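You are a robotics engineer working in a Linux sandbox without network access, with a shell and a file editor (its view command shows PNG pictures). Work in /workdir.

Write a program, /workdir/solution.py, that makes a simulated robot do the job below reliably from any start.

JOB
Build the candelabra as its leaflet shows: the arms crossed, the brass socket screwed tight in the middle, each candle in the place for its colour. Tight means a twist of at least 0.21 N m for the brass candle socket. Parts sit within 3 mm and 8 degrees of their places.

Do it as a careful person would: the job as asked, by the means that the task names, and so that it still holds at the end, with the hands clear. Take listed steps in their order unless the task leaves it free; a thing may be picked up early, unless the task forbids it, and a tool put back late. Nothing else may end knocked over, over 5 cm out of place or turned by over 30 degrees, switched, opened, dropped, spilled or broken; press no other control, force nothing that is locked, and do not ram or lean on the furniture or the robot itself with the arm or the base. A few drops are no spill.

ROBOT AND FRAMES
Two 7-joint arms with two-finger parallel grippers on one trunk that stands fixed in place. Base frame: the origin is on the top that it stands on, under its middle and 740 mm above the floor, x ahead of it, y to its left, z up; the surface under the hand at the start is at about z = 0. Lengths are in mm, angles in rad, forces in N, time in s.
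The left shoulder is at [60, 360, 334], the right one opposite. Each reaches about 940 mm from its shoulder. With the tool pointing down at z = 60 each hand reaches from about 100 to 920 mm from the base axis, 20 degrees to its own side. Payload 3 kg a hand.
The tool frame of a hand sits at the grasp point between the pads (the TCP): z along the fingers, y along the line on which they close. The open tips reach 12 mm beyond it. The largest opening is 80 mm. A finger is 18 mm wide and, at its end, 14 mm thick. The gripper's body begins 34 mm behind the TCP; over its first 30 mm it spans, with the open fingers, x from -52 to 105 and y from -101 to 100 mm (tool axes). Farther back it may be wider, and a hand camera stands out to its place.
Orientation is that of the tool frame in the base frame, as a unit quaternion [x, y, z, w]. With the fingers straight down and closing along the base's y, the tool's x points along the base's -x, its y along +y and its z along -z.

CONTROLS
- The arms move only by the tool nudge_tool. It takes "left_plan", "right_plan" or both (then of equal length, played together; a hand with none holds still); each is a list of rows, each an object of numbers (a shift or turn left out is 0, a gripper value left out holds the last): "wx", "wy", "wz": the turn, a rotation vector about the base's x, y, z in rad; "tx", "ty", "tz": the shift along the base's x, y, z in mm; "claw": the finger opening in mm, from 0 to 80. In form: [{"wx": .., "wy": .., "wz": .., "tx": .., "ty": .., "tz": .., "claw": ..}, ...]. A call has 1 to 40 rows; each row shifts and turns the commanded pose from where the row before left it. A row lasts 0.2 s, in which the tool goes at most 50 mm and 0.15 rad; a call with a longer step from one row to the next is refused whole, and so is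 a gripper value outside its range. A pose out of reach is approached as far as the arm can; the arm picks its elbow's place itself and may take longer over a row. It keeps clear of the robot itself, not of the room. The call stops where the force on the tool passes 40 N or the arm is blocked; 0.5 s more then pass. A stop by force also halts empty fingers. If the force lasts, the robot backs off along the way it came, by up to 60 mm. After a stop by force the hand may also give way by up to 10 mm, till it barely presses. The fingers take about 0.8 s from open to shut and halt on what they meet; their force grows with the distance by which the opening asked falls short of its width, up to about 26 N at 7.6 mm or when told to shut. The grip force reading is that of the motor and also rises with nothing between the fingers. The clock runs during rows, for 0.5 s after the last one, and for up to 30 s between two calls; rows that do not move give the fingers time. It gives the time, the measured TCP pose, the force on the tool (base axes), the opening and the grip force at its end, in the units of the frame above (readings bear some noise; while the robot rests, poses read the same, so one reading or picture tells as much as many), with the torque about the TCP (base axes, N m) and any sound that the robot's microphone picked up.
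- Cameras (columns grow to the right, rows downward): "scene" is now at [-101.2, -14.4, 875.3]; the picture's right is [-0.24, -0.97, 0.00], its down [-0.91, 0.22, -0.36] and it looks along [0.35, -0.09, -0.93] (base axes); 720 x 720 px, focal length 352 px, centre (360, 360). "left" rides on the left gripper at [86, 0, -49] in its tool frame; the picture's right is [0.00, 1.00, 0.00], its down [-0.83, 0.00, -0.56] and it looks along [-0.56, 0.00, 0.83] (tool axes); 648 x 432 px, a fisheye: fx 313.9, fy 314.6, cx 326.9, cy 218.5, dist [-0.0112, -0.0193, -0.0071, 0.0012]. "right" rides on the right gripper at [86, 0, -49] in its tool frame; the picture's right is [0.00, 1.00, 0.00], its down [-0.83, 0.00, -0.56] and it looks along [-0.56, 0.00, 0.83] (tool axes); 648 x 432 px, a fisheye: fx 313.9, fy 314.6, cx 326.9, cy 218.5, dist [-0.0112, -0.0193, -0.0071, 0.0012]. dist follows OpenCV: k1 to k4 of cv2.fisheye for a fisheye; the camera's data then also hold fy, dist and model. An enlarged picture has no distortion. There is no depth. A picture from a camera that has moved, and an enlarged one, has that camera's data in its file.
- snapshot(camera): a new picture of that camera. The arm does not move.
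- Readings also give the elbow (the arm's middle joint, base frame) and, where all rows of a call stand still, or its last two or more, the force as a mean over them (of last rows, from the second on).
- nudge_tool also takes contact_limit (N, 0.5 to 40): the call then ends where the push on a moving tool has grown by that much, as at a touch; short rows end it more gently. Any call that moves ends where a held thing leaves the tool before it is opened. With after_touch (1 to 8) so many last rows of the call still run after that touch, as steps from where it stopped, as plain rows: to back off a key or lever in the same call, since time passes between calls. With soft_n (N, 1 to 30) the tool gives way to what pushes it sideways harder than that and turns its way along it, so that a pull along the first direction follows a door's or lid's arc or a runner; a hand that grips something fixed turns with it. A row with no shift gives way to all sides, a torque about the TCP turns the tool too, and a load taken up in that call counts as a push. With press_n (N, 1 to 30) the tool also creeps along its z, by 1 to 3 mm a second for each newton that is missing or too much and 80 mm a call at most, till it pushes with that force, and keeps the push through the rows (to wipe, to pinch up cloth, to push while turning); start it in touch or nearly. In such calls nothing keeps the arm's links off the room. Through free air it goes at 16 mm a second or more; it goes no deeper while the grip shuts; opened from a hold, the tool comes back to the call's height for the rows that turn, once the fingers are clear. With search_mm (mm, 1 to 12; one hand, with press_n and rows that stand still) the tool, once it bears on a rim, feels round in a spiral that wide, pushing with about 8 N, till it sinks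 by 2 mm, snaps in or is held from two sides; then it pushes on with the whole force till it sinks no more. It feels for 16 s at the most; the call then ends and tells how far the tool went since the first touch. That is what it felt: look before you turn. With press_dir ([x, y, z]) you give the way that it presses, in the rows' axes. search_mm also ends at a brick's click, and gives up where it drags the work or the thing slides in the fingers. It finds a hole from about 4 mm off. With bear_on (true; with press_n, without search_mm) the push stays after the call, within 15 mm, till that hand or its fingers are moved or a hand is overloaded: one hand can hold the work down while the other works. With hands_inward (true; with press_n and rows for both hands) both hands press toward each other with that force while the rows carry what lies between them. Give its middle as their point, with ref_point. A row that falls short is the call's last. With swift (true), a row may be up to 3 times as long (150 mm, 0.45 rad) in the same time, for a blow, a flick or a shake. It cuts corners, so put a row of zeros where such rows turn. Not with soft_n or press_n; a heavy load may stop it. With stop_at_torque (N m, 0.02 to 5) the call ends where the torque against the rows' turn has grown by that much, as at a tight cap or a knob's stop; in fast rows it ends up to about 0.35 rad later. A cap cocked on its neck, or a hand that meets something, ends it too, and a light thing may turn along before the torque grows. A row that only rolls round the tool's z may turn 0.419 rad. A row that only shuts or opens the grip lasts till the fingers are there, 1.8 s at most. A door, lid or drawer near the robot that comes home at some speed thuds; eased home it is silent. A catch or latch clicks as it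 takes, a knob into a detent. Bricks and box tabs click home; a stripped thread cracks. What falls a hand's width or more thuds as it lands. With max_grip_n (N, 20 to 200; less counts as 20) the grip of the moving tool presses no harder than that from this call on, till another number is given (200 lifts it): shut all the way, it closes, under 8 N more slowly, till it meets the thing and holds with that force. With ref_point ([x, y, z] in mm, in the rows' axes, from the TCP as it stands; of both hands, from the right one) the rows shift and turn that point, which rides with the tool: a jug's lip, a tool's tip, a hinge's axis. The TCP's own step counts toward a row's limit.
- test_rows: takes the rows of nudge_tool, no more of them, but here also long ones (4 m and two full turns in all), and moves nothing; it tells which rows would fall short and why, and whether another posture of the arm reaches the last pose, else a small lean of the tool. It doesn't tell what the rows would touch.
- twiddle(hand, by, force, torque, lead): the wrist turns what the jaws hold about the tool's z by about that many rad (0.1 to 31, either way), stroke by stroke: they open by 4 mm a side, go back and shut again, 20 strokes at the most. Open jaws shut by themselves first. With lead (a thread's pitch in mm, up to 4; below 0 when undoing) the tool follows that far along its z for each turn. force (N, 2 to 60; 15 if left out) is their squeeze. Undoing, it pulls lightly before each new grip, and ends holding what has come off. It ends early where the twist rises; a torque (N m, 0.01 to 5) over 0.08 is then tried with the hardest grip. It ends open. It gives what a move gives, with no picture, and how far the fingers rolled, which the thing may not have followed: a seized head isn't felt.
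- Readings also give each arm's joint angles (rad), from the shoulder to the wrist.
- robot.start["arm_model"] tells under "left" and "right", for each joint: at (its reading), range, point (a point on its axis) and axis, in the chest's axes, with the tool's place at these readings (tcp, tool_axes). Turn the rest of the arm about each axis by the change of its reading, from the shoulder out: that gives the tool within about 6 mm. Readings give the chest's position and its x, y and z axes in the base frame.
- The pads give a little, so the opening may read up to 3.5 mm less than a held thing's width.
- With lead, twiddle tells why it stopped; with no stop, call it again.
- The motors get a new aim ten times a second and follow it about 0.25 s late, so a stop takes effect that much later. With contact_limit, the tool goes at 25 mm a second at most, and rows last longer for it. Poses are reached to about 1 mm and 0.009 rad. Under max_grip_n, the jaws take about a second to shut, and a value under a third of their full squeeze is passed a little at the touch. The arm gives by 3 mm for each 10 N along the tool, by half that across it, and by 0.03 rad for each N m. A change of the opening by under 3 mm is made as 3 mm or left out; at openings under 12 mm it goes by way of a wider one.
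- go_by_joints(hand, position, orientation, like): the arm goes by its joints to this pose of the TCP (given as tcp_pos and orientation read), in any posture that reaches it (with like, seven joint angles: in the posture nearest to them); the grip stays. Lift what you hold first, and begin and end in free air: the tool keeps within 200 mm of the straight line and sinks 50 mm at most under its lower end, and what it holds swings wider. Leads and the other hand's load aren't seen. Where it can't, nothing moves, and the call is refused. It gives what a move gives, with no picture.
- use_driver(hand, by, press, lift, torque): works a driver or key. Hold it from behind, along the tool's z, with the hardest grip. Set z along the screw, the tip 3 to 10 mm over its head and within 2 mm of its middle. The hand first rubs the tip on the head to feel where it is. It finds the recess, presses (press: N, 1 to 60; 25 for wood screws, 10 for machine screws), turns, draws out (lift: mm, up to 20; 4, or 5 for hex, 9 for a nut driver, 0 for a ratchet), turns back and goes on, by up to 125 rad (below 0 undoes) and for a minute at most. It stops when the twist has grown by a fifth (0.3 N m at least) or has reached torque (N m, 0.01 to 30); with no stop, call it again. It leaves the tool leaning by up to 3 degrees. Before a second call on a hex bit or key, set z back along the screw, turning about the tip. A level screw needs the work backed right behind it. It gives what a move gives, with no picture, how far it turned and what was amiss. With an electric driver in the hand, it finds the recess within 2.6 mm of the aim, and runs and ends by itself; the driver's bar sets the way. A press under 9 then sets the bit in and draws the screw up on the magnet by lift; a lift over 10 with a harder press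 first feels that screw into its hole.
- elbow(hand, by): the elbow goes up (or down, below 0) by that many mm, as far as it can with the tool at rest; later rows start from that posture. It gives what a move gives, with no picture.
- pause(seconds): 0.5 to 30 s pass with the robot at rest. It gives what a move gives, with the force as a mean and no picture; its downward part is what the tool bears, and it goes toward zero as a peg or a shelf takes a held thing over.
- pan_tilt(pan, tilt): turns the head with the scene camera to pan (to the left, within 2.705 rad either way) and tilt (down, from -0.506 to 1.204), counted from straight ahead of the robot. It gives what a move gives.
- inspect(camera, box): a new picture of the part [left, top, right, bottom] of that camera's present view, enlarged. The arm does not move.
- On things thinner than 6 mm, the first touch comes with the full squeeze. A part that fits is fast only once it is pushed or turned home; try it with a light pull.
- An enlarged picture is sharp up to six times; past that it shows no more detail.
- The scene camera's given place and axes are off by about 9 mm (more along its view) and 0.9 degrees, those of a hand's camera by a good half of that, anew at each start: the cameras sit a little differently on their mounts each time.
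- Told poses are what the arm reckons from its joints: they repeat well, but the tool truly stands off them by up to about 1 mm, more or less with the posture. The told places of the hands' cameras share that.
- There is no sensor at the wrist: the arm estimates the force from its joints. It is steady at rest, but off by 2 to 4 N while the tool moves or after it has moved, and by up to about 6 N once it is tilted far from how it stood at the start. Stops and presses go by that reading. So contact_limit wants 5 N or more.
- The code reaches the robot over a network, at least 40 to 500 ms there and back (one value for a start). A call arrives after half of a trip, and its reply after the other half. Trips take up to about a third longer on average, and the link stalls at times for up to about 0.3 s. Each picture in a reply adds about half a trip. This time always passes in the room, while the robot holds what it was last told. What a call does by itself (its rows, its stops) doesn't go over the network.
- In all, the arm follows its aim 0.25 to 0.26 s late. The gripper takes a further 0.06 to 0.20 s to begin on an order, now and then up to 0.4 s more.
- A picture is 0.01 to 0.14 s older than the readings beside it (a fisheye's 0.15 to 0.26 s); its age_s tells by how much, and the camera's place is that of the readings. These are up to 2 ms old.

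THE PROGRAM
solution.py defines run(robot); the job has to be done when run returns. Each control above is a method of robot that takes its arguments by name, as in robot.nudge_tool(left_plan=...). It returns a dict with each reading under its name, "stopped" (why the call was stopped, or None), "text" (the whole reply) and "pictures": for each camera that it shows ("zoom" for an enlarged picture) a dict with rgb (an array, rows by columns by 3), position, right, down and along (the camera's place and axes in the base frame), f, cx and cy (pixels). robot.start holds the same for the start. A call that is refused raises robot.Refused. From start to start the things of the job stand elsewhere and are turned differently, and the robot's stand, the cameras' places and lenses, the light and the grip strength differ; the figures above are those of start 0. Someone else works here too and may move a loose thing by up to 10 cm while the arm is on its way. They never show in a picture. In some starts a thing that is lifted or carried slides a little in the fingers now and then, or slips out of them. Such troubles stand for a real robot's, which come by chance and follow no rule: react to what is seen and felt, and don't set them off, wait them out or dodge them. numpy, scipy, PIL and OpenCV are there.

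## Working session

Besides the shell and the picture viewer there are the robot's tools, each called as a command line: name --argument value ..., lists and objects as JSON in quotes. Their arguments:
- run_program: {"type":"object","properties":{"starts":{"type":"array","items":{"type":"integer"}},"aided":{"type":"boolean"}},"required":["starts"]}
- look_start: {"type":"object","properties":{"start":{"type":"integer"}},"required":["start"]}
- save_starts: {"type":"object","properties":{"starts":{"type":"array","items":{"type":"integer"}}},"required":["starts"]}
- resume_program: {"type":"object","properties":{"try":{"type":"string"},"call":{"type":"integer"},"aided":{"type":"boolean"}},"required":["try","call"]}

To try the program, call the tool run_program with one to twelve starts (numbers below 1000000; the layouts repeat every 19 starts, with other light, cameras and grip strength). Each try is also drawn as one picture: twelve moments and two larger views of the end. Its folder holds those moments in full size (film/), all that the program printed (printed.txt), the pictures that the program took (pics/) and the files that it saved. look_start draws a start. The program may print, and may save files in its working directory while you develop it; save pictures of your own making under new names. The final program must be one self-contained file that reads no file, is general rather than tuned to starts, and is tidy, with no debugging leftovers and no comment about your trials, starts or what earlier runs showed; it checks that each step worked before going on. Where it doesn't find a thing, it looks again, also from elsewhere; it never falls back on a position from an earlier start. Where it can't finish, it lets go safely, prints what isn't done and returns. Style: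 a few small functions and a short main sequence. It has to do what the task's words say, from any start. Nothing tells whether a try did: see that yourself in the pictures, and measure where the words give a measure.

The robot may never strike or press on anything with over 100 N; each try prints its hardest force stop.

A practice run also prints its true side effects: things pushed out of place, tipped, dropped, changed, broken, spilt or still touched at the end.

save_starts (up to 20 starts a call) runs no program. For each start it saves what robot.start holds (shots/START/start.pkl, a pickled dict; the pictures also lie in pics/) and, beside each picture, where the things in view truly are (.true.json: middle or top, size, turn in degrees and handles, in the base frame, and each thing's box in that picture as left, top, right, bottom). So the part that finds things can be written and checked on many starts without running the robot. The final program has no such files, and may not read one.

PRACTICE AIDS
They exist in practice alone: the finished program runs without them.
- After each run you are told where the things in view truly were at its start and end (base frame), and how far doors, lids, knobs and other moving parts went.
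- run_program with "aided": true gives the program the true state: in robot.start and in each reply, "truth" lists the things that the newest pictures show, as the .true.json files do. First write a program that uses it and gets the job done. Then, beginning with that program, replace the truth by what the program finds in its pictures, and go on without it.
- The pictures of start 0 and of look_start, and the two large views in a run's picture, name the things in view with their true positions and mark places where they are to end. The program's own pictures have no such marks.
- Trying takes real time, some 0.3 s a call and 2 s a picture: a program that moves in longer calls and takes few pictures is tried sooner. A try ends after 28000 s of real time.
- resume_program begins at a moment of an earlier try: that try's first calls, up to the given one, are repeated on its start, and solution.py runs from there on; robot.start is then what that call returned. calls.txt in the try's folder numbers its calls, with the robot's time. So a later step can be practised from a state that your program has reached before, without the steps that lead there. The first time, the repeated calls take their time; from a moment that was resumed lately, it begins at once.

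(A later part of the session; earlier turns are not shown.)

run_program --starts '[19,21,22,27,29,32,34,36,37]'

```text
start 19: the program ran to its end; ended at 2103 s after 1553 calls; force stops 0; side effects: none; picture: runs/019_start19/film.png
truly, at the start (base frame, mm): candelabra foot middle [365.0, -228.0, 67.0], turned -72.0 degrees; long wooden bead middle [294.0, 277.0, 17.0], turned -40.0 degrees; long candle arm middle [254.0, 0.0, 13.0], turned -6.0 degrees; round wooden bead middle [251.0, -154.0, 13.0], turned 72.0 degrees; short candle arm middle [567.0, 180.0, 13.0], turned -128.0 degrees; brass collar middle [514.0, -45.0, 6.0], turned -167.0 degrees; drip pan middle [179.0, -148.0, 5.0], turned 23.0 degrees; drip pan middle [204.0, -335.0, 5.0], turned 81.0 degrees; silver candle socket middle [576.0, -143.0, 20.0], turned 11.0 degrees; silver candle socket middle [429.0, -392.0, 20.0], turned -42.0 degrees; silver candle socket middle [331.0, -403.0, 20.0], turned 121.0 degrees; drip pan middle [177.0, -228.0, 5.0], turned -89.0 degrees; red dinner candle middle [452.0, 149.0, 50.0], turned -97.0 degrees; cream dinner candle middle [464.0, 240.0, 50.0], turned -97.0 degrees; cream dinner candle middle [446.0, 104.0, 50.0], turned -97.0 degrees; orange dinner candle middle [458.0, 195.0, 50.0], turned -97.0 degrees
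truly, at the end (base frame, mm): candelabra foot middle [361.0, -218.0, 67.0], turned -86.0 degrees; long wooden bead middle [361.0, -218.0, 47.0], turned -101.0 degrees; long candle arm middle [360.0, -218.0, 76.0], turned -89.0 degrees; round wooden bead middle [361.0, -218.0, 86.0], turned 25.0 degrees; short candle arm middle [361.0, -218.0, 111.0], turned 177.0 degrees; drip pan middle [361.0, -218.0, 124.0], turned 4.0 degrees; drip pan middle [362.0, -318.0, 77.0], turned 52.0 degrees; silver candle socket middle [363.0, -317.0, 96.0], turned 11.0 degrees; drip pan middle [293.0, -214.0, 112.0], turned 54.0 degrees; silver candle socket middle [428.0, -221.0, 131.0], turned 4.0 degrees; drip pan middle [358.0, -118.0, 77.0], turned -12.0 degrees; silver candle socket middle [293.0, -215.0, 131.0], turned 102.0 degrees; drip pan middle [428.0, -221.0, 112.0], turned 12.0 degrees; silver candle socket middle [358.0, -118.0, 96.0], turned 106.0 degrees; red dinner candle middle [452.0, 149.0, 50.0], turned -97.0 degrees; cream dinner candle middle [464.0, 240.0, 50.0], turned -97.0 degrees
, control)(**arguments)
  File "/workdir/dev/wrap.py", line 16, in call
    if S.t>S.cap: raise Capped()
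                  ^^^^^^^^^^^^^^
wrap.Capped

start 21: the program ran to its end; ended at 1755 s after 1013 calls; force stops 0; side effects: none; picture: runs/019_start21/film.png
truly, at the start (base frame, mm): candelabra foot middle [361.0, 15.0, 67.0], turned -72.0 degrees; long wooden bead middle [320.0, 259.0, 17.0], turned 73.0 degrees; long candle arm middle [220.0, 166.0, 13.0], turned -70.0 degrees; round wooden bead middle [471.0, 466.0, 13.0], turned 156.0 degrees; short candle arm middle [574.0, 236.0, 13.0], turned -101.0 degrees; drip pan middle [337.0, 183.0, 5.0], turned 59.0 degrees; drip pan middle [372.0, -367.0, 5.0], turned 177.0 degrees; silver candle socket middle [544.0, 60.0, 20.0], turned -82.0 degrees; drip pan middle [76.0, -180.0, 5.0], turned 46.0 degrees; silver candle socket middle [297.0, -170.0, 20.0], turned -38.0 degrees; drip pan middle [160.0, 1.0, 5.0], turned -96.0 degrees; silver candle socket middle [279.0, -250.0, 20.0], turned 140.0 degrees; drip pan middle [155.0, -91.0, 5.0], turned -85.0 degrees; silver candle socket middle [291.0, -304.0, 20.0], turned 171.0 degrees; red dinner candle middle [440.0, 250.0, 50.0], turned -83.0 degrees; cream dinner candle middle [429.0, 342.0, 50.0], turned -83.0 degrees
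truly, at the end (base frame, mm): candelabra foot middle [361.0, 15.0, 67.0], turned -72.0 degrees; long wooden bead middle [361.0, 15.0, 47.0], turned 46.0 degrees; long candle arm middle [362.0, 16.0, 77.0], turned -75.0 degrees; round wooden bead middle [362.0, 16.0, 86.0], turned 55.0 degrees; short candle arm middle [538.0, 179.0, 14.0], turned -118.0 degrees; brass collar middle [571.0, 399.0, 6.0], turned -142.0 degrees; drip pan middle [337.0, 183.0, 5.0], turned 59.0 degrees; drip pan middle [411.0, -300.0, 5.0], turned 163.0 degrees; silver candle socket middle [391.0, -380.0, 20.0], turned 158.0 degrees; drip pan middle [76.0, -180.0, 5.0], turned 46.0 degrees; silver candle socket middle [297.0, -170.0, 20.0], turned -38.0 degrees; drip pan middle [160.0, 1.0, 5.0], turned -96.0 degrees; silver candle socket middle [279.0, -250.0, 20.0], turned 140.0 degrees; drip pan middle [155.0, -91.0, 5.0], turned -85.0 degrees; silver candle socket middle [291.0, -304.0, 20.0], turned 171.0 degrees; red dinner candle middle [440.0, 250.0, 50.0], turned -83.0 degrees
Not done (gave up after eight tries): short arm, brass collar, drip pan, brass socket, drip pan, drip pan, dri

start 22: the program ran to its end; ended at 681 s after 514 calls; force stops 0; side effects: cb foot on the floor; cb sleeve on the floor; picture: runs/019_start22/film.png
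truly, at the start (base frame, mm): candelabra foot middle [220.0, 60.0, 67.0], turned 41.0 degrees; long wooden bead middle [568.0, 483.0, 17.0], turned -45.0 degrees; long candle arm middle [167.0, 333.0, 13.0], turned -100.0 degrees; round wooden bead middle [623.0, 391.0, 13.0], turned 2.0 degrees; short candle arm middle [288.0, 239.0, 13.0], turned 57.0 degrees; brass collar middle [374.0, 447.0, 6.0], turned 157.0 degrees; drip pan middle [336.0, -378.0, 5.0], turned 172.0 degrees; drip pan middle [348.0, -37.0, 5.0], turned 154.0 degrees; silver candle socket middle [423.0, 8.0, 20.0], turned -30.0 degrees; drip pan middle [518.0, 63.0, 5.0], turned -38.0 degrees; silver candle socket middle [363.0, -218.0, 20.0], turned 36.0 degrees; drip pan middle [147.0, -100.0, 5.0], turned 179.0 degrees; silver candle socket middle [213.0, -297.0, 20.0], turned 75.0 degrees; drip pan middle [109.0, -233.0, 5.0], turned -85.0 degrees; silver candle socket middle [460.0, -253.0, 20.0], turned -161.0 degrees; red dinner candle middle [459.0, 307.0, 50.0], turned -88.0 degrees
truly, at the end (base frame, mm): candelabra foot middle [-50.0, 733.0, -673.0], turned 111.0 degrees; long wooden bead middle [191.0, 965.0, -727.0], turned -173.0 degrees; long candle arm middle [167.0, 333.0, 13.0], turned -100.0 degrees; round wooden bead middle [623.0, 391.0, 13.0], turned 2.0 degrees; short candle arm middle [288.0, 239.0, 13.0], turned 57.0 degrees; brass collar middle [410.0, 80.0, 6.0], turned 112.0 degrees; drip pan middle [336.0, -378.0, 5.0], turned 172.0 degrees; drip pan middle [348.0, -37.0, 5.0], turned 154.0 degrees; silver candle socket middle [423.0, 8.0, 20.0], turned -30.0 degrees; drip pan middle [518.0, 63.0, 5.0], turned -38.0 degrees; silver candle socket middle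 [363.0, -218.0, 20.0], turned 36.0 degrees; drip pan middle [147.0, -100.0, 5.0], turned 179.0 degrees; silver candle socket middle [370.0, -300.0, 20.0], turned -179.0 degrees; drip pan middle [242.0, -81.0, 5.0], turned 156.0 degrees; silver candle socket middle [460.0, -253.0, 20.0], turned -161.0 degrees; red dinner candle middle [459.0, 307.0, 50.0], turned -88.0 degrees
Not done (gave up after eight tries): long bead, long arm, round bead, short arm, brass collar, drip pan, bras

start 27: the program ran to its end; ended at 1164 s after 969 calls; force stops 0; side effects: none; picture: runs/019_start27/film.png
truly, at the start (base frame, mm): candelabra foot middle [239.0, -11.0, 67.0], turned 158.0 degrees; long wooden bead middle [166.0, 295.0, 17.0], turned 46.0 degrees; long candle arm middle [487.0, 60.0, 13.0], turned 66.0 degrees; round wooden bead middle [6.0, 88.0, 13.0], turned 103.0 degrees; short candle arm middle [249.0, 159.0, 13.0], turned -100.0 degrees; brass collar middle [119.0, 113.0, 6.0], turned -40.0 degrees; drip pan middle [86.0, -64.0, 5.0], turned 30.0 degrees; drip pan middle [156.0, -522.0, 5.0], turned -138.0 degrees; silver candle socket middle [335.0, -234.0, 20.0], turned 179.0 degrees; drip pan middle [230.0, -407.0, 5.0], turned 59.0 degrees; silver candle socket middle [401.0, -281.0, 20.0], turned 79.0 degrees; drip pan middle [137.0, -199.0, 5.0], turned -10.0 degrees; silver candle socket middle [314.0, -312.0, 20.0], turned 87.0 degrees; drip pan middle [231.0, -307.0, 5.0], turned 77.0 degrees; silver candle socket middle [406.0, -425.0, 20.0], turned -135.0 degrees; red dinner candle middle [345.0, 204.0, 50.0], turned -102.0 degrees
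truly, at the end (base frame, mm): candelabra foot middle [270.0, -120.0, 67.0], turned -150.0 degrees; long wooden bead middle [166.0, 295.0, 17.0], turned 46.0 degrees; long candle arm middle [487.0, 60.0, 13.0], turned 66.0 degrees; round wooden bead middle [510.0, 219.0, 13.0], turned 178.0 degrees; short candle arm middle [510.0, 358.0, 13.0], turned -75.0 degrees; brass collar middle [119.0, 113.0, 6.0], turned -40.0 degrees; drip pan middle [210.0, 100.0, 5.0], turned -45.0 degrees; silver candle socket middle [350.0, -380.0, 20.0], turned 164.0 degrees; drip pan middle [230.0, -407.0, 5.0], turned 59.0 degrees; silver candle socket middle [401.0, -281.0, 20.0], turned 79.0 degrees; drip pan middle [137.0, -199.0, 5.0], turned -10.0 degrees; silver candle socket middle [314.0, -312.0, 20.0], turned 87.0 degrees; drip pan middle [231.0, -307.0, 5.0], turned 77.0 degrees; silver candle socket middle [406.0, -425.0, 20.0], turned -135.0 degrees; red dinner candle middle [345.0, 204.0, 50.0], turned -102.0 degrees; cream dinner candle middle [365.0, 293.0, 50.0], turned -102.0 degrees
Not done (gave up after eight tries): long bead, long arm, round bead, short arm, brass collar, drip pan, bras

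start 29: the program ran to its end; ended at 575 s after 441 calls; force stops 0; side effects: none; picture: runs/019_start29/film.png
truly, at the start (base frame, mm): candelabra foot middle [196.0, -193.0, 67.0], turned 143.0 degrees; long wooden bead middle [232.0, -58.0, 17.0], turned -106.0 degrees; long candle arm middle [255.0, 130.0, 13.0], turned -90.0 degrees; round wooden bead middle [481.0, -185.0, 13.0], turned -56.0 degrees; short candle arm middle [333.0, 88.0, 13.0], turned -63.0 degrees; brass collar middle [356.0, 287.0, 6.0], turned -176.0 degrees; drip pan middle [147.0, -40.0, 5.0], turned 32.0 degrees; drip pan middle [384.0, -580.0, 5.0], turned -179.0 degrees; silver candle socket middle [453.0, -85.0, 20.0], turned -113.0 degrees; silver candle socket middle [320.0, -213.0, 20.0], turned -158.0 degrees; drip pan middle [390.0, -280.0, 5.0], turned -90.0 degrees; silver candle socket middle [265.0, -413.0, 20.0], turned -157.0 degrees; drip pan middle [408.0, -175.0, 5.0], turned 170.0 degrees; silver candle socket middle [441.0, -491.0, 20.0], turned 79.0 degrees; red dinner candle middle [450.0, 114.0, 50.0], turned -85.0 degrees; cream dinner candle middle [443.0, 205.0, 50.0], turned -85.0 degrees
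truly, at the end (base frame, mm): candelabra foot middle [269.0, -140.0, 67.0], turned 165.0 degrees; long wooden bead middle [232.0, -58.0, 17.0], turned -106.0 degrees; long candle arm middle [255.0, 130.0, 13.0], turned -90.0 degrees; round wooden bead middle [481.0, -185.0, 13.0], turned -56.0 degrees; short candle arm middle [333.0, 88.0, 13.0], turned -63.0 degrees; brass collar middle [356.0, 287.0, 6.0], turned -176.0 degrees; drip pan middle [190.0, 80.0, 5.0], turned 17.0 degrees; drip pan middle [384.0, -580.0, 5.0], turned -179.0 degrees; silver candle socket middle [453.0, -85.0, 20.0], turned -113.0 degrees; silver candle socket middle [320.0, -213.0, 20.0], turned -158.0 degrees; drip pan middle [390.0, -280.0, 5.0], turned -90.0 degrees; silver candle socket middle [265.0, -413.0, 20.0], turned -157.0 degrees; drip pan middle [390.0, -380.0, 5.0], turned 125.0 degrees; silver candle socket middle [441.0, -491.0, 20.0], turned 79.0 degrees; red dinner candle middle [450.0, 114.0, 50.0], turned -85.0 degrees; cream dinner candle middle [443.0, 205.0, 50.0], turned -85.0 degrees
Not done (gave up after eight tries): long bead, long arm, round bead, short arm, brass collar, drip pan, bras

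start 32: the program ran to its end; ended at 632 s after 528 calls; force stops 0; side effects: none; picture: runs/019_start32/film.png
truly, at the start (base frame, mm): candelabra foot middle [145.0, -104.0, 67.0], turned -73.0 degrees; long wooden bead middle [490.0, -91.0, 17.0], turned -73.0 degrees; long candle arm middle [270.0, 119.0, 13.0], turned -90.0 degrees; round wooden bead middle [289.0, -61.0, 13.0], turned -107.0 degrees; short candle arm middle [315.0, 130.0, 13.0], turned -90.0 degrees; brass collar middle [403.0, 49.0, 6.0], turned -131.0 degrees; drip pan middle [413.0, -162.0, 5.0], turned -165.0 degrees; drip pan middle [252.0, -394.0, 5.0], turned 49.0 degrees; silver candle socket middle [350.0, -304.0, 20.0], turned 91.0 degrees; drip pan middle [215.0, -579.0, 5.0], turned -5.0 degrees; silver candle socket middle [386.0, -229.0, 20.0], turned 152.0 degrees; drip pan middle [199.0, -484.0, 5.0], turned 43.0 degrees; silver candle socket middle [368.0, -436.0, 20.0], turned 177.0 degrees; drip pan middle [333.0, -155.0, 5.0], turned 47.0 degrees; silver candle socket middle [296.0, -631.0, 20.0], turned -136.0 degrees; red dinner candle middle [506.0, 140.0, 50.0], turned -71.0 degrees
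truly, at the end (base frame, mm): candelabra foot middle [390.0, -60.0, 67.0], turned -60.0 degrees; long wooden bead middle [390.0, -60.0, 47.0], turned -54.0 degrees; long candle arm middle [390.0, -60.0, 77.0], turned -154.0 degrees; round wooden bead middle [289.0, -61.0, 13.0], turned -107.0 degrees; short candle arm middle [315.0, 130.0, 13.0], turned -90.0 degrees; brass collar middle [403.0, 49.0, 6.0], turned -131.0 degrees; drip pan middle [430.0, 360.0, 5.0], turned -61.0 degrees; drip pan middle [252.0, -394.0, 5.0], turned 49.0 degrees; silver candle socket middle [350.0, -304.0, 20.0], turned 91.0 degrees; drip pan middle [215.0, -579.0, 5.0], turned -5.0 degrees; silver candle socket middle [386.0, -229.0, 20.0], turned 152.0 degrees; drip pan middle [199.0, -484.0, 5.0], turned 43.0 degrees; silver candle socket middle [351.0, -401.0, 20.0], turned 177.0 degrees; drip pan middle [412.0, -360.0, 5.0], turned -13.0 degrees; silver candle socket middle [296.0, -631.0, 20.0], turned -136.0 degrees; red dinner candle middle [506.0, 140.0, 50.0], turned -71.0 degrees
Not done (gave up after eight tries): round bead, short arm, brass collar, drip pan, brass socket, drip pan, d

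start 34: the program ran to its end; ended at 751 s after 812 calls; force stops 0; side effects: none; picture: runs/019_start34/film.png
truly, at the start (base frame, mm): candelabra foot middle [298.0, 46.0, 67.0], turned -84.0 degrees; long wooden bead middle [525.0, 247.0, 17.0], turned -120.0 degrees; long candle arm middle [264.0, 249.0, 13.0], turned -91.0 degrees; round wooden bead middle [185.0, 417.0, 13.0], turned -91.0 degrees; short candle arm middle [312.0, 310.0, 13.0], turned -90.0 degrees; brass collar middle [520.0, 382.0, 6.0], turned -56.0 degrees; drip pan middle [416.0, -84.0, 5.0], turned 146.0 degrees; drip pan middle [440.0, 40.0, 5.0], turned -147.0 degrees; silver candle socket middle [186.0, 62.0, 20.0], turned -151.0 degrees; drip pan middle [165.0, -37.0, 5.0], turned -20.0 degrees; silver candle socket middle [376.0, -187.0, 20.0], turned 161.0 degrees; drip pan middle [420.0, -426.0, 5.0], turned 113.0 degrees; silver candle socket middle [283.0, -229.0, 20.0], turned -25.0 degrees; drip pan middle [141.0, -253.0, 5.0], turned -103.0 degrees; silver candle socket middle [206.0, -297.0, 20.0], turned -22.0 degrees; red dinner candle middle [426.0, 287.0, 50.0], turned -80.0 degrees
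truly, at the end (base frame, mm): candelabra foot middle [298.0, 46.0, 67.0], turned -84.0 degrees; long wooden bead middle [525.0, 247.0, 17.0], turned -120.0 degrees; long candle arm middle [264.0, 249.0, 13.0], turned -91.0 degrees; round wooden bead middle [531.0, 80.0, 13.0], turned 103.0 degrees; short candle arm middle [371.0, -300.0, 13.0], turned -30.0 degrees; brass collar middle [520.0, 382.0, 6.0], turned -56.0 degrees; drip pan middle [416.0, -84.0, 5.0], turned 146.0 degrees; drip pan middle [270.0, -141.0, 5.0], turned -132.0 degrees; silver candle socket middle [213.0, 149.0, 20.0], turned -143.0 degrees; drip pan middle [165.0, -37.0, 5.0], turned -20.0 degrees; silver candle socket middle [376.0, -187.0, 20.0], turned 161.0 degrees; drip pan middle [420.0, -426.0, 5.0], turned 113.0 degrees; silver candle socket middle [283.0, -229.0, 20.0], turned -25.0 degrees; drip pan middle [190.0, -120.0, 5.0], turned -173.0 degrees; silver candle socket middle [206.0, -297.0, 20.0], turned -22.0 degrees; red dinner candle middle [426.0, 287.0, 50.0], turned -80.0 degrees
Not done (gave up after eight tries): long bead, long arm, round bead, short arm, brass collar, drip pan, bras

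start 36: the program ran to its end; ended at 715 s after 416 calls; force stops 0; side effects: none; picture: runs/019_start36/film.png
truly, at the start (base frame, mm): candelabra foot middle [155.0, -66.0, 67.0], turned -87.0 degrees; long wooden bead middle [167.0, 247.0, 17.0], turned 114.0 degrees; long candle arm middle [66.0, 122.0, 13.0], turned -180.0 degrees; round wooden bead middle [187.0, 184.0, 13.0], turned -28.0 degrees; short candle arm middle [401.0, 417.0, 13.0], turned 158.0 degrees; brass collar middle [353.0, 19.0, 6.0], turned 89.0 degrees; drip pan middle [251.0, -374.0, 5.0], turned 27.0 degrees; drip pan middle [255.0, -456.0, 5.0], turned -87.0 degrees; silver candle socket middle [232.0, -163.0, 20.0], turned -117.0 degrees; drip pan middle [197.0, -291.0, 5.0], turned 146.0 degrees; silver candle socket middle [346.0, -265.0, 20.0], turned -62.0 degrees; drip pan middle [173.0, -207.0, 5.0], turned 177.0 degrees; silver candle socket middle [286.0, -218.0, 20.0], turned -162.0 degrees; drip pan middle [349.0, -129.0, 5.0], turned 66.0 degrees; silver candle socket middle [346.0, -375.0, 20.0], turned -115.0 degrees; red dinner candle middle [394.0, 226.0, 50.0], turned -54.0 degrees
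truly, at the end (base frame, mm): candelabra foot middle [251.0, 100.0, 67.0], turned -60.0 degrees; long wooden bead middle [250.0, 100.0, 47.0], turned -5.0 degrees; long candle arm middle [489.0, 301.0, 13.0], turned -45.0 degrees; round wooden bead middle [270.0, -99.0, 13.0], turned 60.0 degrees; short candle arm middle [401.0, 417.0, 13.0], turned 158.0 degrees; brass collar middle [353.0, 19.0, 6.0], turned 89.0 degrees; drip pan middle [251.0, -374.0, 5.0], turned 27.0 degrees; drip pan middle [255.0, -456.0, 5.0], turned -87.0 degrees; silver candle socket middle [232.0, -163.0, 20.0], turned -117.0 degrees; drip pan middle [190.0, -79.0, 5.0], turned -91.0 degrees; silver candle socket middle [346.0, -265.0, 20.0], turned -62.0 degrees; drip pan middle [173.0, -207.0, 5.0], turned 177.0 degrees; silver candle socket middle [286.0, -218.0, 20.0], turned -162.0 degrees; drip pan middle [349.0, -129.0, 5.0], turned 66.0 degrees; silver candle socket middle [346.0, -375.0, 20.0], turned -115.0 degrees; red dinner candle middle [394.0, 226.0, 50.0], turned -54.0 degrees
Not done (gave up after eight tries): long arm, round bead, short arm, brass collar, drip pan, brass socket, d

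start 37: the program ran to its end; ended at 541 s after 727 calls; force stops 0; side effects: none; picture: runs/019_start37/film.png
truly, at the start (base frame, mm): candelabra foot middle [437.0, -110.0, 67.0], turned 91.0 degrees; long wooden bead middle [511.0, 78.0, 17.0], turned -72.0 degrees; long candle arm middle [113.0, -46.0, 13.0], turned -100.0 degrees; round wooden bead middle [589.0, -124.0, 13.0], turned -105.0 degrees; short candle arm middle [170.0, 216.0, 13.0], turned 1.0 degrees; brass collar middle [533.0, 318.0, 6.0], turned 124.0 degrees; drip pan middle [175.0, -381.0, 5.0], turned -83.0 degrees; drip pan middle [245.0, -183.0, 5.0], turned -76.0 degrees; silver candle socket middle [337.0, -122.0, 20.0], turned 132.0 degrees; drip pan middle [269.0, -489.0, 5.0], turned -32.0 degrees; silver candle socket middle [413.0, -415.0, 20.0], turned 13.0 degrees; drip pan middle [370.0, -557.0, 5.0], turned -138.0 degrees; silver candle socket middle [461.0, -457.0, 20.0], turned 178.0 degrees; drip pan middle [412.0, -255.0, 5.0], turned -157.0 degrees; silver candle socket middle [282.0, -635.0, 20.0], turned -2.0 degrees; red dinner candle middle [388.0, 144.0, 50.0], turned -98.0 degrees
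truly, at the end (base frame, mm): candelabra foot middle [437.0, -110.0, 67.0], turned 91.0 degrees; long wooden bead middle [511.0, 78.0, 17.0], turned -72.0 degrees; long candle arm middle [113.0, -46.0, 13.0], turned -100.0 degrees; round wooden bead middle [550.0, 140.0, 13.0], turned -45.0 degrees; short candle arm middle [230.0, 141.0, 13.0], turned -120.0 degrees; brass collar middle [533.0, 318.0, 6.0], turned 124.0 degrees; drip pan middle [175.0, -381.0, 5.0], turned -83.0 degrees; drip pan middle [245.0, -183.0, 5.0], turned -76.0 degrees; silver candle socket middle [337.0, -122.0, 20.0], turned 132.0 degrees; drip pan middle [269.0, -489.0, 5.0], turned -32.0 degrees; silver candle socket middle [413.0, -415.0, 20.0], turned 13.0 degrees; drip pan middle [370.0, -557.0, 5.0], turned -138.0 degrees; silver candle socket middle [461.0, -457.0, 20.0], turned 178.0 degrees; drip pan middle [412.0, -255.0, 5.0], turned -157.0 degrees; silver candle socket middle [282.0, -635.0, 20.0], turned -2.0 degrees; red dinner candle middle [388.0, 144.0, 50.0], turned -98.0 degrees
Not done (gave up after eight tries): long bead, long arm, round bead, short arm, brass collar, drip pan, bras
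```

```bash
cd /workdir; cat > dev/s <<'E'
#!/bin/bash
# s run [from to]: story of a run
awk -v a=${2:-0} -v b=${3:-99999} '$1+0>=a && $1+0<=b' /workdir/runs/$1/log.txt | grep "PRINT\|FILL\|TAKE\|SCREW\|rehearse\|Error\|INJECT\|search_mm" | sed 's/  */ /g; s/\[ /[/g; s/ \]/]/g; s/^ \?\([0-9]*\) [0-9.]*|/\1/; s/ lean 0.000//; s/PRINT Setback:/!!/; s/ cost / /; s/\(\.\)[0-9][0-9]\?\([] ]\)/\2/g; s/\.\([] ]\)/\1/g' | cut -c1-${4:-95}
E
chmod +x dev/s; for k in 22 27 29; do echo == $k; dev/s 019_start$k; done
```

```text
== 22
68 FILL 0 long bead
113 rehearse [219 59 0] yaw 0.708 2.78
113 rehearse [219 59 0] yaw 2.279 2.48
117 TAKE left brass collar 2 at [373 447] -> [410 80 0]
152 TAKE left drip pan 4 at [108 -232] -> [290 -160 0]
163 !! the fingers met something beside the drip pan
167 FILL 0 long bead
190 rehearse [219 60 0] yaw 2.239 2.66
190 rehearse [219 60 0] yaw -2.474 2.81
216 TAKE left drip pan 6 at [108 -232] -> [290 -160 0]
236 TAKE left brass socket 7 at [388 385] -> [390 -120 15]
263 TAKE left brass socket 7 at [390 -120] -> [390 -120 0]
281 TAKE left silver socket 2 at [213 -296] -> [370 -300 0]
304 TAKE left long bead 1 at [568 483] -> [219 60 80]
322 !! the long bead slipped out of the fingers
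343 !! the left arm did not get through
380 !! could not find the foot
413 !! could not find the foot
446 !! could not find the foot
479 !! could not find the foot
512 !! could not find the foot
512 PRINT Not done (gave up after eight tries): long bead, long arm, round bead, short arm, bra
== 27
22 !! the foot is not where it was
81 FILL 0 long bead
116 rehearse [167 55 0] yaw -0.332 inf
116 rehearse [167 55 0] yaw 1.239 inf
116 rehearse [270 -120 0] yaw 0.000 1.33
120 TAKE left foot 1 at [167 55] -> [270 -120 0]
138 rehearse [270 -119 0] yaw 0.447 1.46
138 rehearse [270 -119 0] yaw 2.018 1.16
150 TAKE left round bead 5 at [5 88] -> [510 220 0]
172 TAKE left short arm 4 at [248 159] -> [510 360 0]
190 TAKE left drip pan 4 at [85 -65] -> [210 100 0]
209 TAKE left brass socket 10 at [227 326] -> [430 400 0]
235 TAKE right silver socket 3 at [335 -233] -> [350 -380 0]
587 !! no way to move the long bead
596 FILL 0 long bead
602 !! no way to move the long bead
611 FILL 0 long bead
613 !! no way to move the long bead
622 FILL 0 long bead
731 !! could not find: red candle
739 FILL 0 long bead
814 !! could not find: red candle
822 FILL 0 long bead
901 !! could not find: red candle
909 FILL 0 long bead
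952 !! no way to move the long bead
961 FILL 0 long bead
969 !! no way to move the long bead
969 PRINT Not done (gave up after eight tries): long bead, long arm, round bead, short arm, bra
== 29
28 !! the foot is not where it was
87 FILL 0 long bead
181 rehearse [195 -194 0] yaw -0.663 inf
181 rehearse [195 -194 0] yaw 0.908 inf
181 rehearse [270 -140 0] yaw 0.000 1.26
185 TAKE left foot 0 at [195 -194] -> [270 -140 0]
202 rehearse [269 -140 0] yaw -0.265 1.66
202 rehearse [269 -140 0] yaw 1.306 2.38
208 TAKE right drip pan 1 at [406 -174] -> [390 -380 0]
222 !! no way to move the drip pan
226 FILL 0 long bead
237 rehearse [269 -140 0] yaw -0.261 2.03
237 rehearse [269 -140 0] yaw 1.310 2.36
237 !! no way to move the drip pan
241 FILL 0 long bead
245 rehearse [269 -140 0] yaw -0.276 2.22
245 rehearse [269 -140 0] yaw 1.295 3.51
245 !! no way to move the drip pan
249 FILL 0 long bead
322 rehearse [269 -139 0] yaw -0.250 2.38
322 rehearse [269 -139 0] yaw 1.321 2.44
326 TAKE right drip pan 3 at [146 -39] -> [190 80 0]
339 !! no way to move the drip pan
343 FILL 0 long bead
354 rehearse [269 -140 0] yaw -0.264 2.65
354 rehearse [269 -140 0] yaw 1.307 4.58
354 !! no way to move the drip pan
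358 FILL 0 long bead
362 rehearse [269 -140 0] yaw -0.272 2.84
362 rehearse [269 -140 0] yaw 1.299 3.09
362 !! no way to move the drip pan
366 FILL 0 long bead
431 rehearse [267 -138 0] yaw -0.353 2.47
431 rehearse [267 -138 0] yaw 1.217 2.92
431 !! no way to move the drip pan
435 FILL 0 long bead
439 rehearse [267 -138 0] yaw -0.343 4.68
439 rehearse [267 -138 0] yaw 1.228 3.95
439 !! no way to move the drip pan
439 PRINT Not done (gave up after eight tries): long bead, long arm, round bead, short arm, bra
```

```bash
cd /workdir; dev/w 019_start22 304 346 190
```

```text
304 TAKE left long bead cost 1.9 at [568.2 483.3] -> [219.35 60.51 80.]
305 go_by l [403.29 -72.6 357.48] -> [403.4 -72.3 358.3] F [-0.9 -0.2 -0.6] gap 39.7 0.1 q [1. -0. -0.1 2. -0. 1.15 -0.] 
306 go_by l [612.26 360.0 357.48] -> [612.1 360.4 357.7] F [0.4 1.1 -1.0] gap 39.7 0.0 q [0.48 0. -0.48 2. -0. 1.15 -0.] 
307 go_by l [568.2 483.3 184.0] -> [567.6 483.2 184.1] F [-0.4 0.2 0.4] gap 39.7 0.0 q [-0.32 0.14 0.08 2.31 -0.02 0.68 -1.27] 
308 go_by l [568.2 483.3 74.0] -> [568.4 483.1 74.4] F [-0.5 1.1 -0.5] gap 39.7 0.0 q [-0.27 0.39 0.03 2.31 -0.03 0.43 -1.26] 
310 fit locate LONG_BEAD [568.24 483.33 -0.54] moved [0.04 0.04 -0.54] seen 0.78
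311 l by=[0.04 0.04 -28.54] -> [568.2 483.2 45.8] F [-2.1 1.3 -0.3] gap 39.7 0.1 
312 l cl=10 by=[0. 0. -22.] -> [568.3 483.2 23.9] F [-1.0 1.0 0.6] gap 39.7 0.1 
313 l claw=0.0 -> [568.3 483.2 23.9] F [-1.2 0.9 1.0] gap 24.6 33.1 
314 l by=[0. 0. 45.] -> [568.1 483.0 68.6] F [-0.5 0.9 -1.4] gap 24.6 32.8 
315 go_by l [219.35 60.51 233.0] -> [219.0 60.8 233.5] F [-0.6 1.2 -1.3] gap 24.6 32.9 q [1.12 -0.51 -0.04 2.85 -0.02 0.8 0.2] 
317 fit measure_peg FOOT [220.27 59.62 -0.36] yaw 2.243 lean 0.001 moved [0.92 -0.89 -0.36] seen 0.56
318 l by=[1. -1.01 -46.56] -> [220.1 59.5 187.3] F [-1.1 0.8 2.8] gap 24.6 32.7 
319 fit measure_hold LONG_BEAD [219.91 59.56 163.05] yaw 0.145 lean 0.005 moved [-0.22 0.09 0.46] seen 0.76
320 refine measure_peg FOOT [220.19 59.7 -0.08] yaw 2.236 moved [-0.09 0.07 0.28] seen 0.59
321 l by=[0.14 -0.04 -21.54] -> [220.5 58.8 164.7] F [-1.3 0.9 0.5] gap 24.6 33.5 
322 l cl=14 by=[0. 0. -60.5] -> [220.5 59.5 133.5] F [0.0 1.5 1.1] gap 7.3 33.4 STOPPED row 15: the held thing left the tool; the commanded pose is now the measured one heard: thud
322 PRINT Setback: the long bead slipped out of the fingers
322 RECOVER 
323 l by=[0. 0. 99.5] -> [220.9 59.5 233.0] F [-0.9 1.0 -11.4] gap 7.3 32.8 
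325 go_by l [171.42 58.74 369.18] -> [171.8 58.7 369.1] F [0.2 1.5 -13.3] gap 7.3 32.8 q [1.13 -0.65 -0.08 2.57 0.27 1.38 1.02] 
327 fit fit_foot peg [273.3 85.37 -0.48] yaw 2.239 lean 0.007 moved [53.07 25.69 -0.48] seen 0.12
328 go_by l [510.36 324.16 449.26] -> [510.4 324.7 448.4] F [-1.2 -0.3 -10.9] gap 7.6 32.6 q [0.08 -0.57 -0.03 2.46 0.13 0.86 0.52] 
329 go_by l [370.72 794.5 584.69] -> [370.1 795.0 583.9] F [-1.0 1.3 -14.7] gap 7.3 33.0 q [-0.94 -0.5 -0.01 2.35 -0. 0.31 0.01] 
331 go_by r [562.71 -310.79 468.23] -> [563.3 -312.2 469.0] F [1.0 1.0 -2.0] gap 79.9 0.1 q [-0.27 -0.46 0.37 2.31 -0.04 0.8 -0.59] 
332 go_by r [253.46 24.33 369.54] -> [252.7 23.8 369.2] F [0.9 -0.3 -1.4] gap 79.9 0.2 q [0.4 -0.41 0.75 2.29 -0.06 1.29 -1.19] 
334 fit fit_foot peg [248.58 181.7 -25.71] yaw 2.241 lean 0.013 moved [28.35 122.02 -25.71] seen 0.10
335 go_by r [562.53 -309.32 464.56] -> [562.8 -309.2 464.7] F [0.9 0.3 -1.5] gap 79.9 0.1 q [-0.27 -0.45 0.37 2.32 -0.04 0.8 -0.59] 
336 go_by r [370.72 -794.5 584.69] -> [371.8 -793.7 585.3] F [0.5 0.4 -4.1] gap 79.9 0.1 q [-0.93 -0.5 -0.02 2.35 -0.02 0.3 0.02] 
338 go_by l [503.8 331.13 440.69] -> [503.7 331.1 441.0] F [-2.8 1.2 -12.4] gap 7.3 33.1 q [0.05 -0.55 0.01 2.43 0.01 0.94 0.] 
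339 go_by l [197.26 102.76 369.18] -> [197.2 102.9 369.6] F [0.1 1.8 -12.0] gap 7.3 32.8 q [1.05 -0.6 0.02 2.5 0.01 1.58 -0.01] 
341 fit fit_foot peg [337.7 -22.6 -5.6] yaw 2.238 lean 0.020 moved [117.47 -82.27 -5.6] seen 0.14
342 go_by l [504.38 331.62 441.18] -> [504.6 332.3 441.6] F [-2.4 0.5 -12.1] gap 7.3 32.7 q [0.05 -0.55 0.01 2.42 0.01 0.95 -0.01] 
343 go_by l [370.72 794.5 584.69] -> [445.2 713.9 559.9] F [-0.8 0.9 -3.8] gap 0.0 26.4 q [-0.72 -0.51 -0.02 2.35 -0. 0.45 -0.01] STOPPED stopped: the held thing left the tool; the commanded
343 PRINT Setback: the left arm did not get through
343 RECOVER 
345 go_by l [495.12 295.91 443.43] -> [494.8 295.4 443.7] F [-0.3 2.0 -1.1] gap 0.0 26.1 q [0.09 -0.59 0.08 2.46 -0.1 0.91 -0.55] heard: thud thud thud thud
346 go_by l [248.21 99.69 369.18] -> [247.8 99.2 369.4] F [0.6 0.6 -2.0] gap 0.0 25.3 q [0.89 -0.66 0.21 2.58 -0.2 1.37 -1.09] 
```

View /workdir/runs/019_start22/film.png

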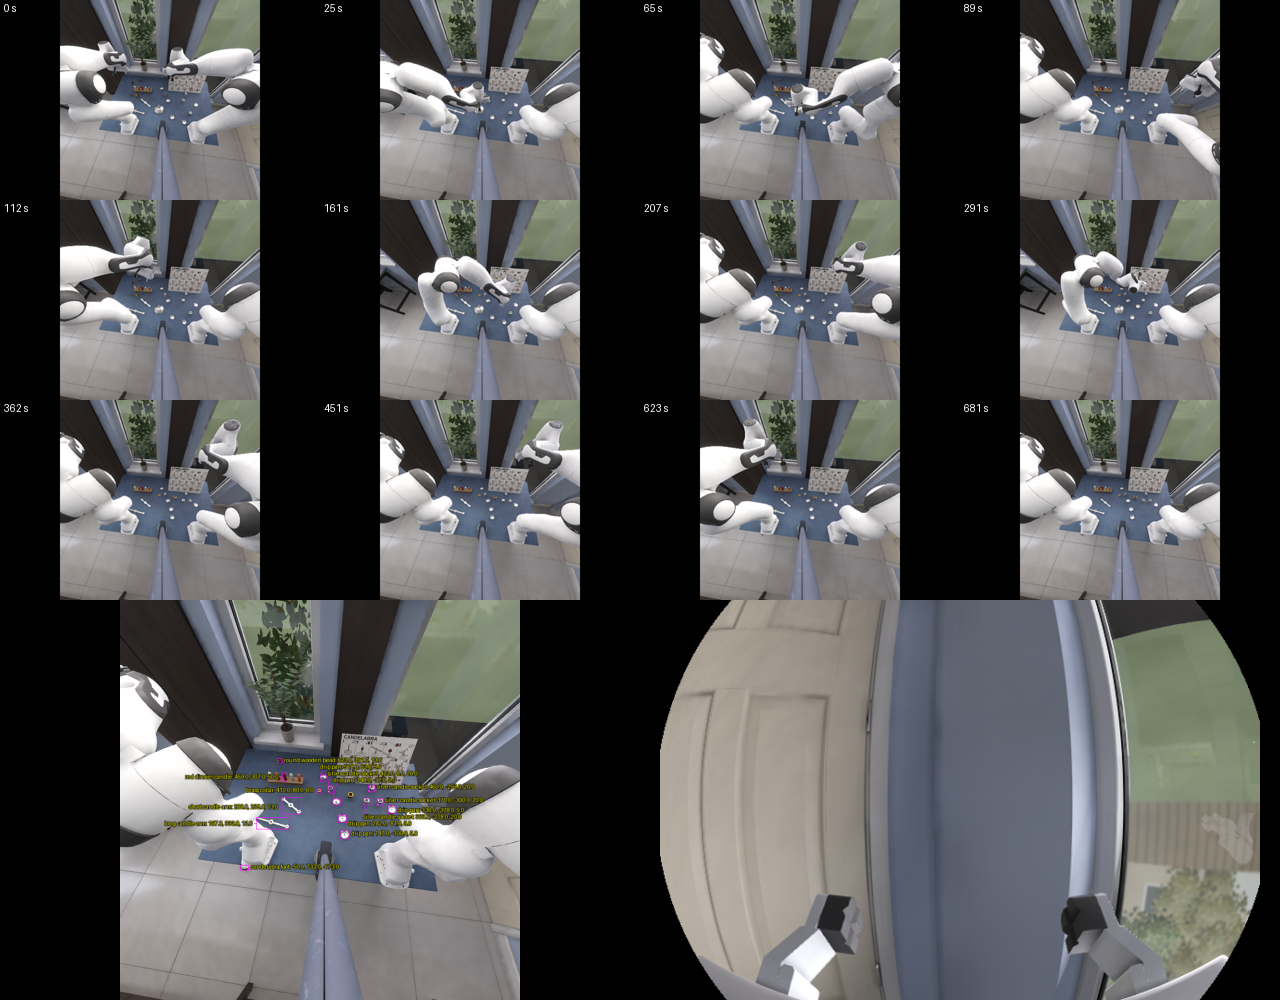

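```bash
cd /workdir; for k in 32 34 36 37 21; do echo == $k; dev/s 019_start$k | grep -v "rehearse\|FILL" | uniq -f1 -c | sed 's/^ *1 //; s/^ *//' | head -34; done
```

```text
== 32
117 TAKE left foot 0 at [145 -103] -> [390 -60 0]
143 TAKE right drip pan 2 at [331 -155] -> [410 -360 0]
163 TAKE left drip pan 2 at [411 -162] -> [430 360 0]
185 TAKE right brass socket 1 at [172 72] -> [350 300 15]
206 TAKE left brass socket 5 at [350 300] -> [350 300 0]
230 TAKE right silver socket 1 at [366 -436] -> [350 -400 0]
246 TAKE right long bead 0 at [488 -90] -> [390 -60 80]
269 TAKE right long arm 2 at [268 118] -> [389 -60 90]
292 TAKE right round bead 2 at [287 -61] -> [390 -60 86]
297 !! the round bead is not where it was
313 TAKE right round bead 3 at [287 -61] -> [389 -60 86]
317 !! the round bead is not where it was
342 TAKE right round bead 3 at [287 -62] -> [388 -61 86]
345 !! the round bead is not where it was
405 TAKE right round bead 3 at [287 -62] -> [389 -60 86]
409 !! the round bead is not where it was
425 TAKE right round bead 4 at [287 -61] -> [389 -60 86]
429 !! the round bead is not where it was
451 TAKE right round bead 7 at [287 -62] -> [388 -61 86]
454 !! the round bead is not where it was
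496 TAKE left round bead 5 at [287 -61] -> [390 -60 86]
501 !! the round bead is not where it was
520 TAKE right round bead 5 at [288 -60] -> [390 -59 86]
525 !! the round bead is not where it was
525 PRINT Not done (gave up after eight tries): round bead, short arm, brass collar, drip pan, 
== 34
139 TAKE left round bead 7 at [185 416] -> [530 80 0]
147 !! the fingers met something beside the round bead
171 TAKE left round bead 8 at [184 416] -> [530 80 0]
178 !! the fingers met something beside the round bead
205 TAKE left round bead 9 at [185 415] -> [530 80 0]
212 !! the fingers met something beside the round bead
269 TAKE left round bead 9 at [185 416] -> [530 80 0]
274 !! the fingers met something beside the round bead
294 TAKE left round bead 9 at [185 416] -> [530 80 0]
301 !! the fingers met something beside the round bead
321 TAKE left round bead 10 at [185 415] -> [530 80 0]
328 !! the fingers met something beside the round bead
387 TAKE left round bead 11 at [185 416] -> [530 80 0]
392 !! the fingers met something beside the round bead
455 TAKE left round bead 13 at [185 416] -> [530 80 0]
488 TAKE right short arm 7 at [311 310] -> [370 -300 0]
511 TAKE left drip pan 2 at [439 39] -> [270 -140 0]
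757 TAKE left drip pan 13 at [138 -252] -> [190 -120 0]
775 TAKE left brass socket 15 at [471 558] -> [330 220 0]
803 TAKE right silver socket 4 at [184 62] -> [350 -380 0]
809 !! the silver socket is not where it was
809 PRINT Not done (gave up after eight tries): long bead, long arm, round bead, short arm, bra
== 36
117 !! could not tell how the foot is turned
136 TAKE left foot 1 at [154 -66] -> [250 100 0]
160 TAKE left round bead 3 at [186 185] -> [190 -80 0]
166 !! the round bead is not where it was
187 TAKE right round bead 5 at [101 194] -> [270 -100 0]
212 TAKE left drip pan 4 at [196 -288] -> [190 -80 0]
235 !! no way to move the brass socket
284 TAKE right brass socket 5 at [315 16] -> [490 60 15]
301 TAKE right brass socket 9 at [490 60] -> [430 20 0]
323 TAKE left long bead 8 at [168 248] -> [470 320 0]
334 !! no clear way for the left arm
349 TAKE left long bead 4 at [166 247] -> [470 320 0]
366 TAKE left long bead 3 at [468 323] -> [250 99 80]
390 TAKE left long arm 5 at [68 122] -> [250 99 90]
8 400 !! no clear way for the left arm
403 PRINT Not done (gave up after eight tries): long arm, round bead, short arm, brass collar, 
405 TAKE left long arm 2 at [64 121] -> [490 300 0]
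== 37
5 347 !! no way to move the drip pan
486 TAKE right short arm 3 at [169 217] -> [230 140 0]
2 625 !! no way to move the drip pan
689 TAKE left round bead 4 at [589 -125] -> [550 140 0]
727 !! no way to move the drip pan
727 PRINT Not done (gave up after eight tries): long bead, long arm, round bead, short arm, bra
== 21
112 TAKE left brass collar 5 at [178 452] -> [570 400 0]
122 !! the brass collar slipped out of the fingers
140 TAKE left brass collar 6 at [183 442] -> [570 400 0]
166 TAKE right drip pan 2 at [372 -368] -> [410 -300 0]
185 TAKE left brass socket 4 at [301 380] -> [370 -220 15]
212 TAKE right brass socket 7 at [370 -220] -> [370 -220 0]
232 TAKE right silver socket 3 at [544 61] -> [390 -380 0]
250 TAKE right long bead 0 at [321 259] -> [362 15 80]
273 TAKE right long arm 0 at [220 166] -> [361 14 90]
299 TAKE left round bead 0 at [470 467] -> [361 14 86]
322 TAKE left short arm 0 at [574 237] -> [362 15 98]
330 !! the short arm slipped out of the fingers
7 434 !! the short arm is not in its place
1011 PRINT Not done (gave up after eight tries): short arm, brass collar, drip pan, brass socke
```

```bash
cd /workdir; dev/s 019_start19 0 9999 170 | grep -v "rehearse"; grep STEPS runs/019_start19/log.txt
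```

```text
70 FILL 0 long bead
115 TAKE left drip pan 3 at [204 -336] -> [210 80 0]
162 TAKE right drip pan 9 at [85 -488] -> [290 120 0]
185 TAKE left brass socket 4 at [349 339] -> [430 400 0]
204 TAKE right silver socket 5 at [219 -441] -> [210 -60 0]
226 TAKE right long bead 1 at [294 277] -> [365 -227 80]
244 FILL 1 long arm
250 TAKE left long arm 0 at [254 -1] -> [365 -228 90]
270 FILL 2 round bead
274 TAKE left round bead 0 at [251 -154] -> [366 -227 86]
294 FILL 3 short arm
298 TAKE left short arm 1 at [567 180] -> [365 -227 98]
316 FILL 4 brass collar
320 TAKE left brass collar 0 at [515 -46] -> [365 -227 107]
339 FILL 5 drip pan
343 TAKE left drip pan 0 at [180 -149] -> [365 -227 119]
364 FILL 6 brass socket
368 TAKE left brass socket 0 at [430 400] -> [366 -227 122]
546 !! the brass socket is not in its place
669 FILL 7 drip pan
673 TAKE left drip pan 1 at [290 120] -> [347 -127 72]
694 FILL 8 drip pan
710 TAKE right drip pan 3 at [210 80] -> [377 -325 72]
733 FILL 9 drip pan
783 TAKE right drip pan 1 at [284 -601] -> [510 -80 0]
802 TAKE left drip pan 1 at [510 -80] -> [294 -233 107]
819 INJECT [1 -1 0]
822 nudge l press_n=8 search_mm=3 rows=2 by=[0 0 0 0 0 0] -> [295.9, -233.2, 121] F [-0.2, -0.3, 0] T [0.24, 0.09, 0] gap 45 31 STOPPED stopped in row 2 (left hand): it s
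825 FILL 10 drip pan
867 TAKE right drip pan 6 at [177 -228] -> [432 -223 107]
881 !! the right arm did not get through
892 FILL 10 drip pan
943 TAKE right drip pan 6 at [177 -228] -> [430 -223 107]
973 INJECT [0 1 0]
976 nudge r press_n=8 search_mm=3 rows=2 by=[0 0 0 0 0 0] -> [429.0, -222.7, 121] F [3.5, 1.3, -1] T [0.02, 0.29, 0] gap 43 31 STOPPED stopped in row 2 (right hand): it s
979 FILL 11 silver socket
984 TAKE left silver socket 0 at [210 -60] -> [348 -127 75]
999 INJECT [-2 -0 0]
1002 nudge l press_n=8 search_mm=3 rows=2 by=[0 0 0 0 0 0] -> [342.7, -122.9, 105] F [-1.8, -1.5, 0] T [0.48, -0.11, -0] gap 26 31 STOPPED stopped in row 2 (left hand): i
1013 !! the silver socket is not in its place
1017 FILL 11 silver socket
1114 FILL 12 silver socket
1125 TAKE left silver socket 2 at [576 -144] -> [370 -320 75]
1142 INJECT [0 -1 0]
1145 nudge l press_n=8 search_mm=3 rows=2 by=[0 0 0 0 0 0] -> [370.1, -320.9, 104] F [-1.2, -0.9, 1] T [0.27, -0.03, 0] gap 27 31 STOPPED stopped in row 2 (left hand): it
1148 FILL 13 silver socket
1155 TAKE right silver socket 3 at [331 -403] -> [510 -80 0]
1182 TAKE left silver socket 0 at [510 -80] -> [289 -227 110]
1199 INJECT [1 1 0]
1202 nudge l press_n=8 search_mm=3 rows=2 by=[0 0 0 0 0 0] -> [288.4, -226.8, 139] F [-0.3, -2.4, 0] T [0.4, 0.09, 0] gap 26 31 STOPPED stopped in row 2 (left hand): it s
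1205 FILL 14 silver socket
1211 TAKE right silver socket 2 at [429 -393] -> [426 -216 110]
1225 INJECT [-1 0 0]
1228 nudge r press_n=8 search_mm=3 rows=2 by=[0 0 0 0 0 0] -> [432.0, -221.5, 138] F [-7.7, 2.2, 5] T [0.13, 0.0, -0] gap 26 30 the right tool went since the first touch:
1239 !! the silver socket is not in its place
1243 FILL 14 silver socket
1339 !! the silver socket is not in its place
1343 FILL 14 silver socket
1437 !! the silver socket is not in its place
1441 FILL 14 silver socket
1537 !! the silver socket is not in its place
1541 FILL 14 silver socket
 410  541.1| STEPS 0.05 [-0.01  0.04 -0.1  -0.01 -0.03 -0.09  0.02 -0.06 -0.05 -0.03 -0.04  0.  ] yaw 2.8060366369636425 z 156.4
 488  725.6| STEPS 0.08 [-0.11 -0.17 -0.15 -0.24 -0.13  0.   -0.07 -0.01 -0.04 -0.15 -0.03 -0.12  0.04  0.04  0.02 -0.05 -0.08 -0.08 -0.1  -0.06 -0.09  0.06 -0.02 -0.03 -0.14 -0.05  0.05  0.04  0.04  0.04 -0.03  0.17  0.2   0.25  0.38] yaw 0.6491903009021106 z 155.1
 498  740.4| STEPS 0.08 [ 0.2  -0.05 -0.13  0.33  0.45  0.35] yaw 2.9673368416285926 z 156.0
 511  755.4| STEPS 0.04 [-0.07  0.01 -0.11 -0.06 -0.12  0.   -0.06 -0.1 ] yaw 3.115600322947885 z 156.3
 534  778.5| STEPS 0.04 [ 0.25  0.24  0.19  0.18  0.07  0.18 -0.05  0.   -0.01  0.14  0.45  0.41  0.4   0.46  0.33  0.42  0.4   0.22  0.34 -0.02] yaw 2.6385495511933645 z 155.2
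 577  825.1| STEPS 0.05 [-0.04 -0.08 -0.22 -0.07 -0.19 -0.1  -0.04 -0.05 -0.09 -0.1   0.03 -0.12] yaw 3.0655533129990435 z 151.6
 624  880.6| STEPS 0.08 [-0.18  0.39  0.51  0.37] yaw -2.9231497677971223 z 154.6
 637  895.6| STEPS 0.04 [ 0.   -0.04 -0.13 -0.05 -0.07 -0.03 -0.17 -0.12] yaw -2.937283181925522 z 154.9
 660  918.9| STEPS 0.04 [-0.11 -0.04 -0.07  0.47  0.41  0.45  0.35  0.3   0.38  0.35  0.3   0.39  0.3   0.21  0.19  0.13  0.15  0.01 -0.03  0.06] yaw 2.8708104615526016 z 154.3
```

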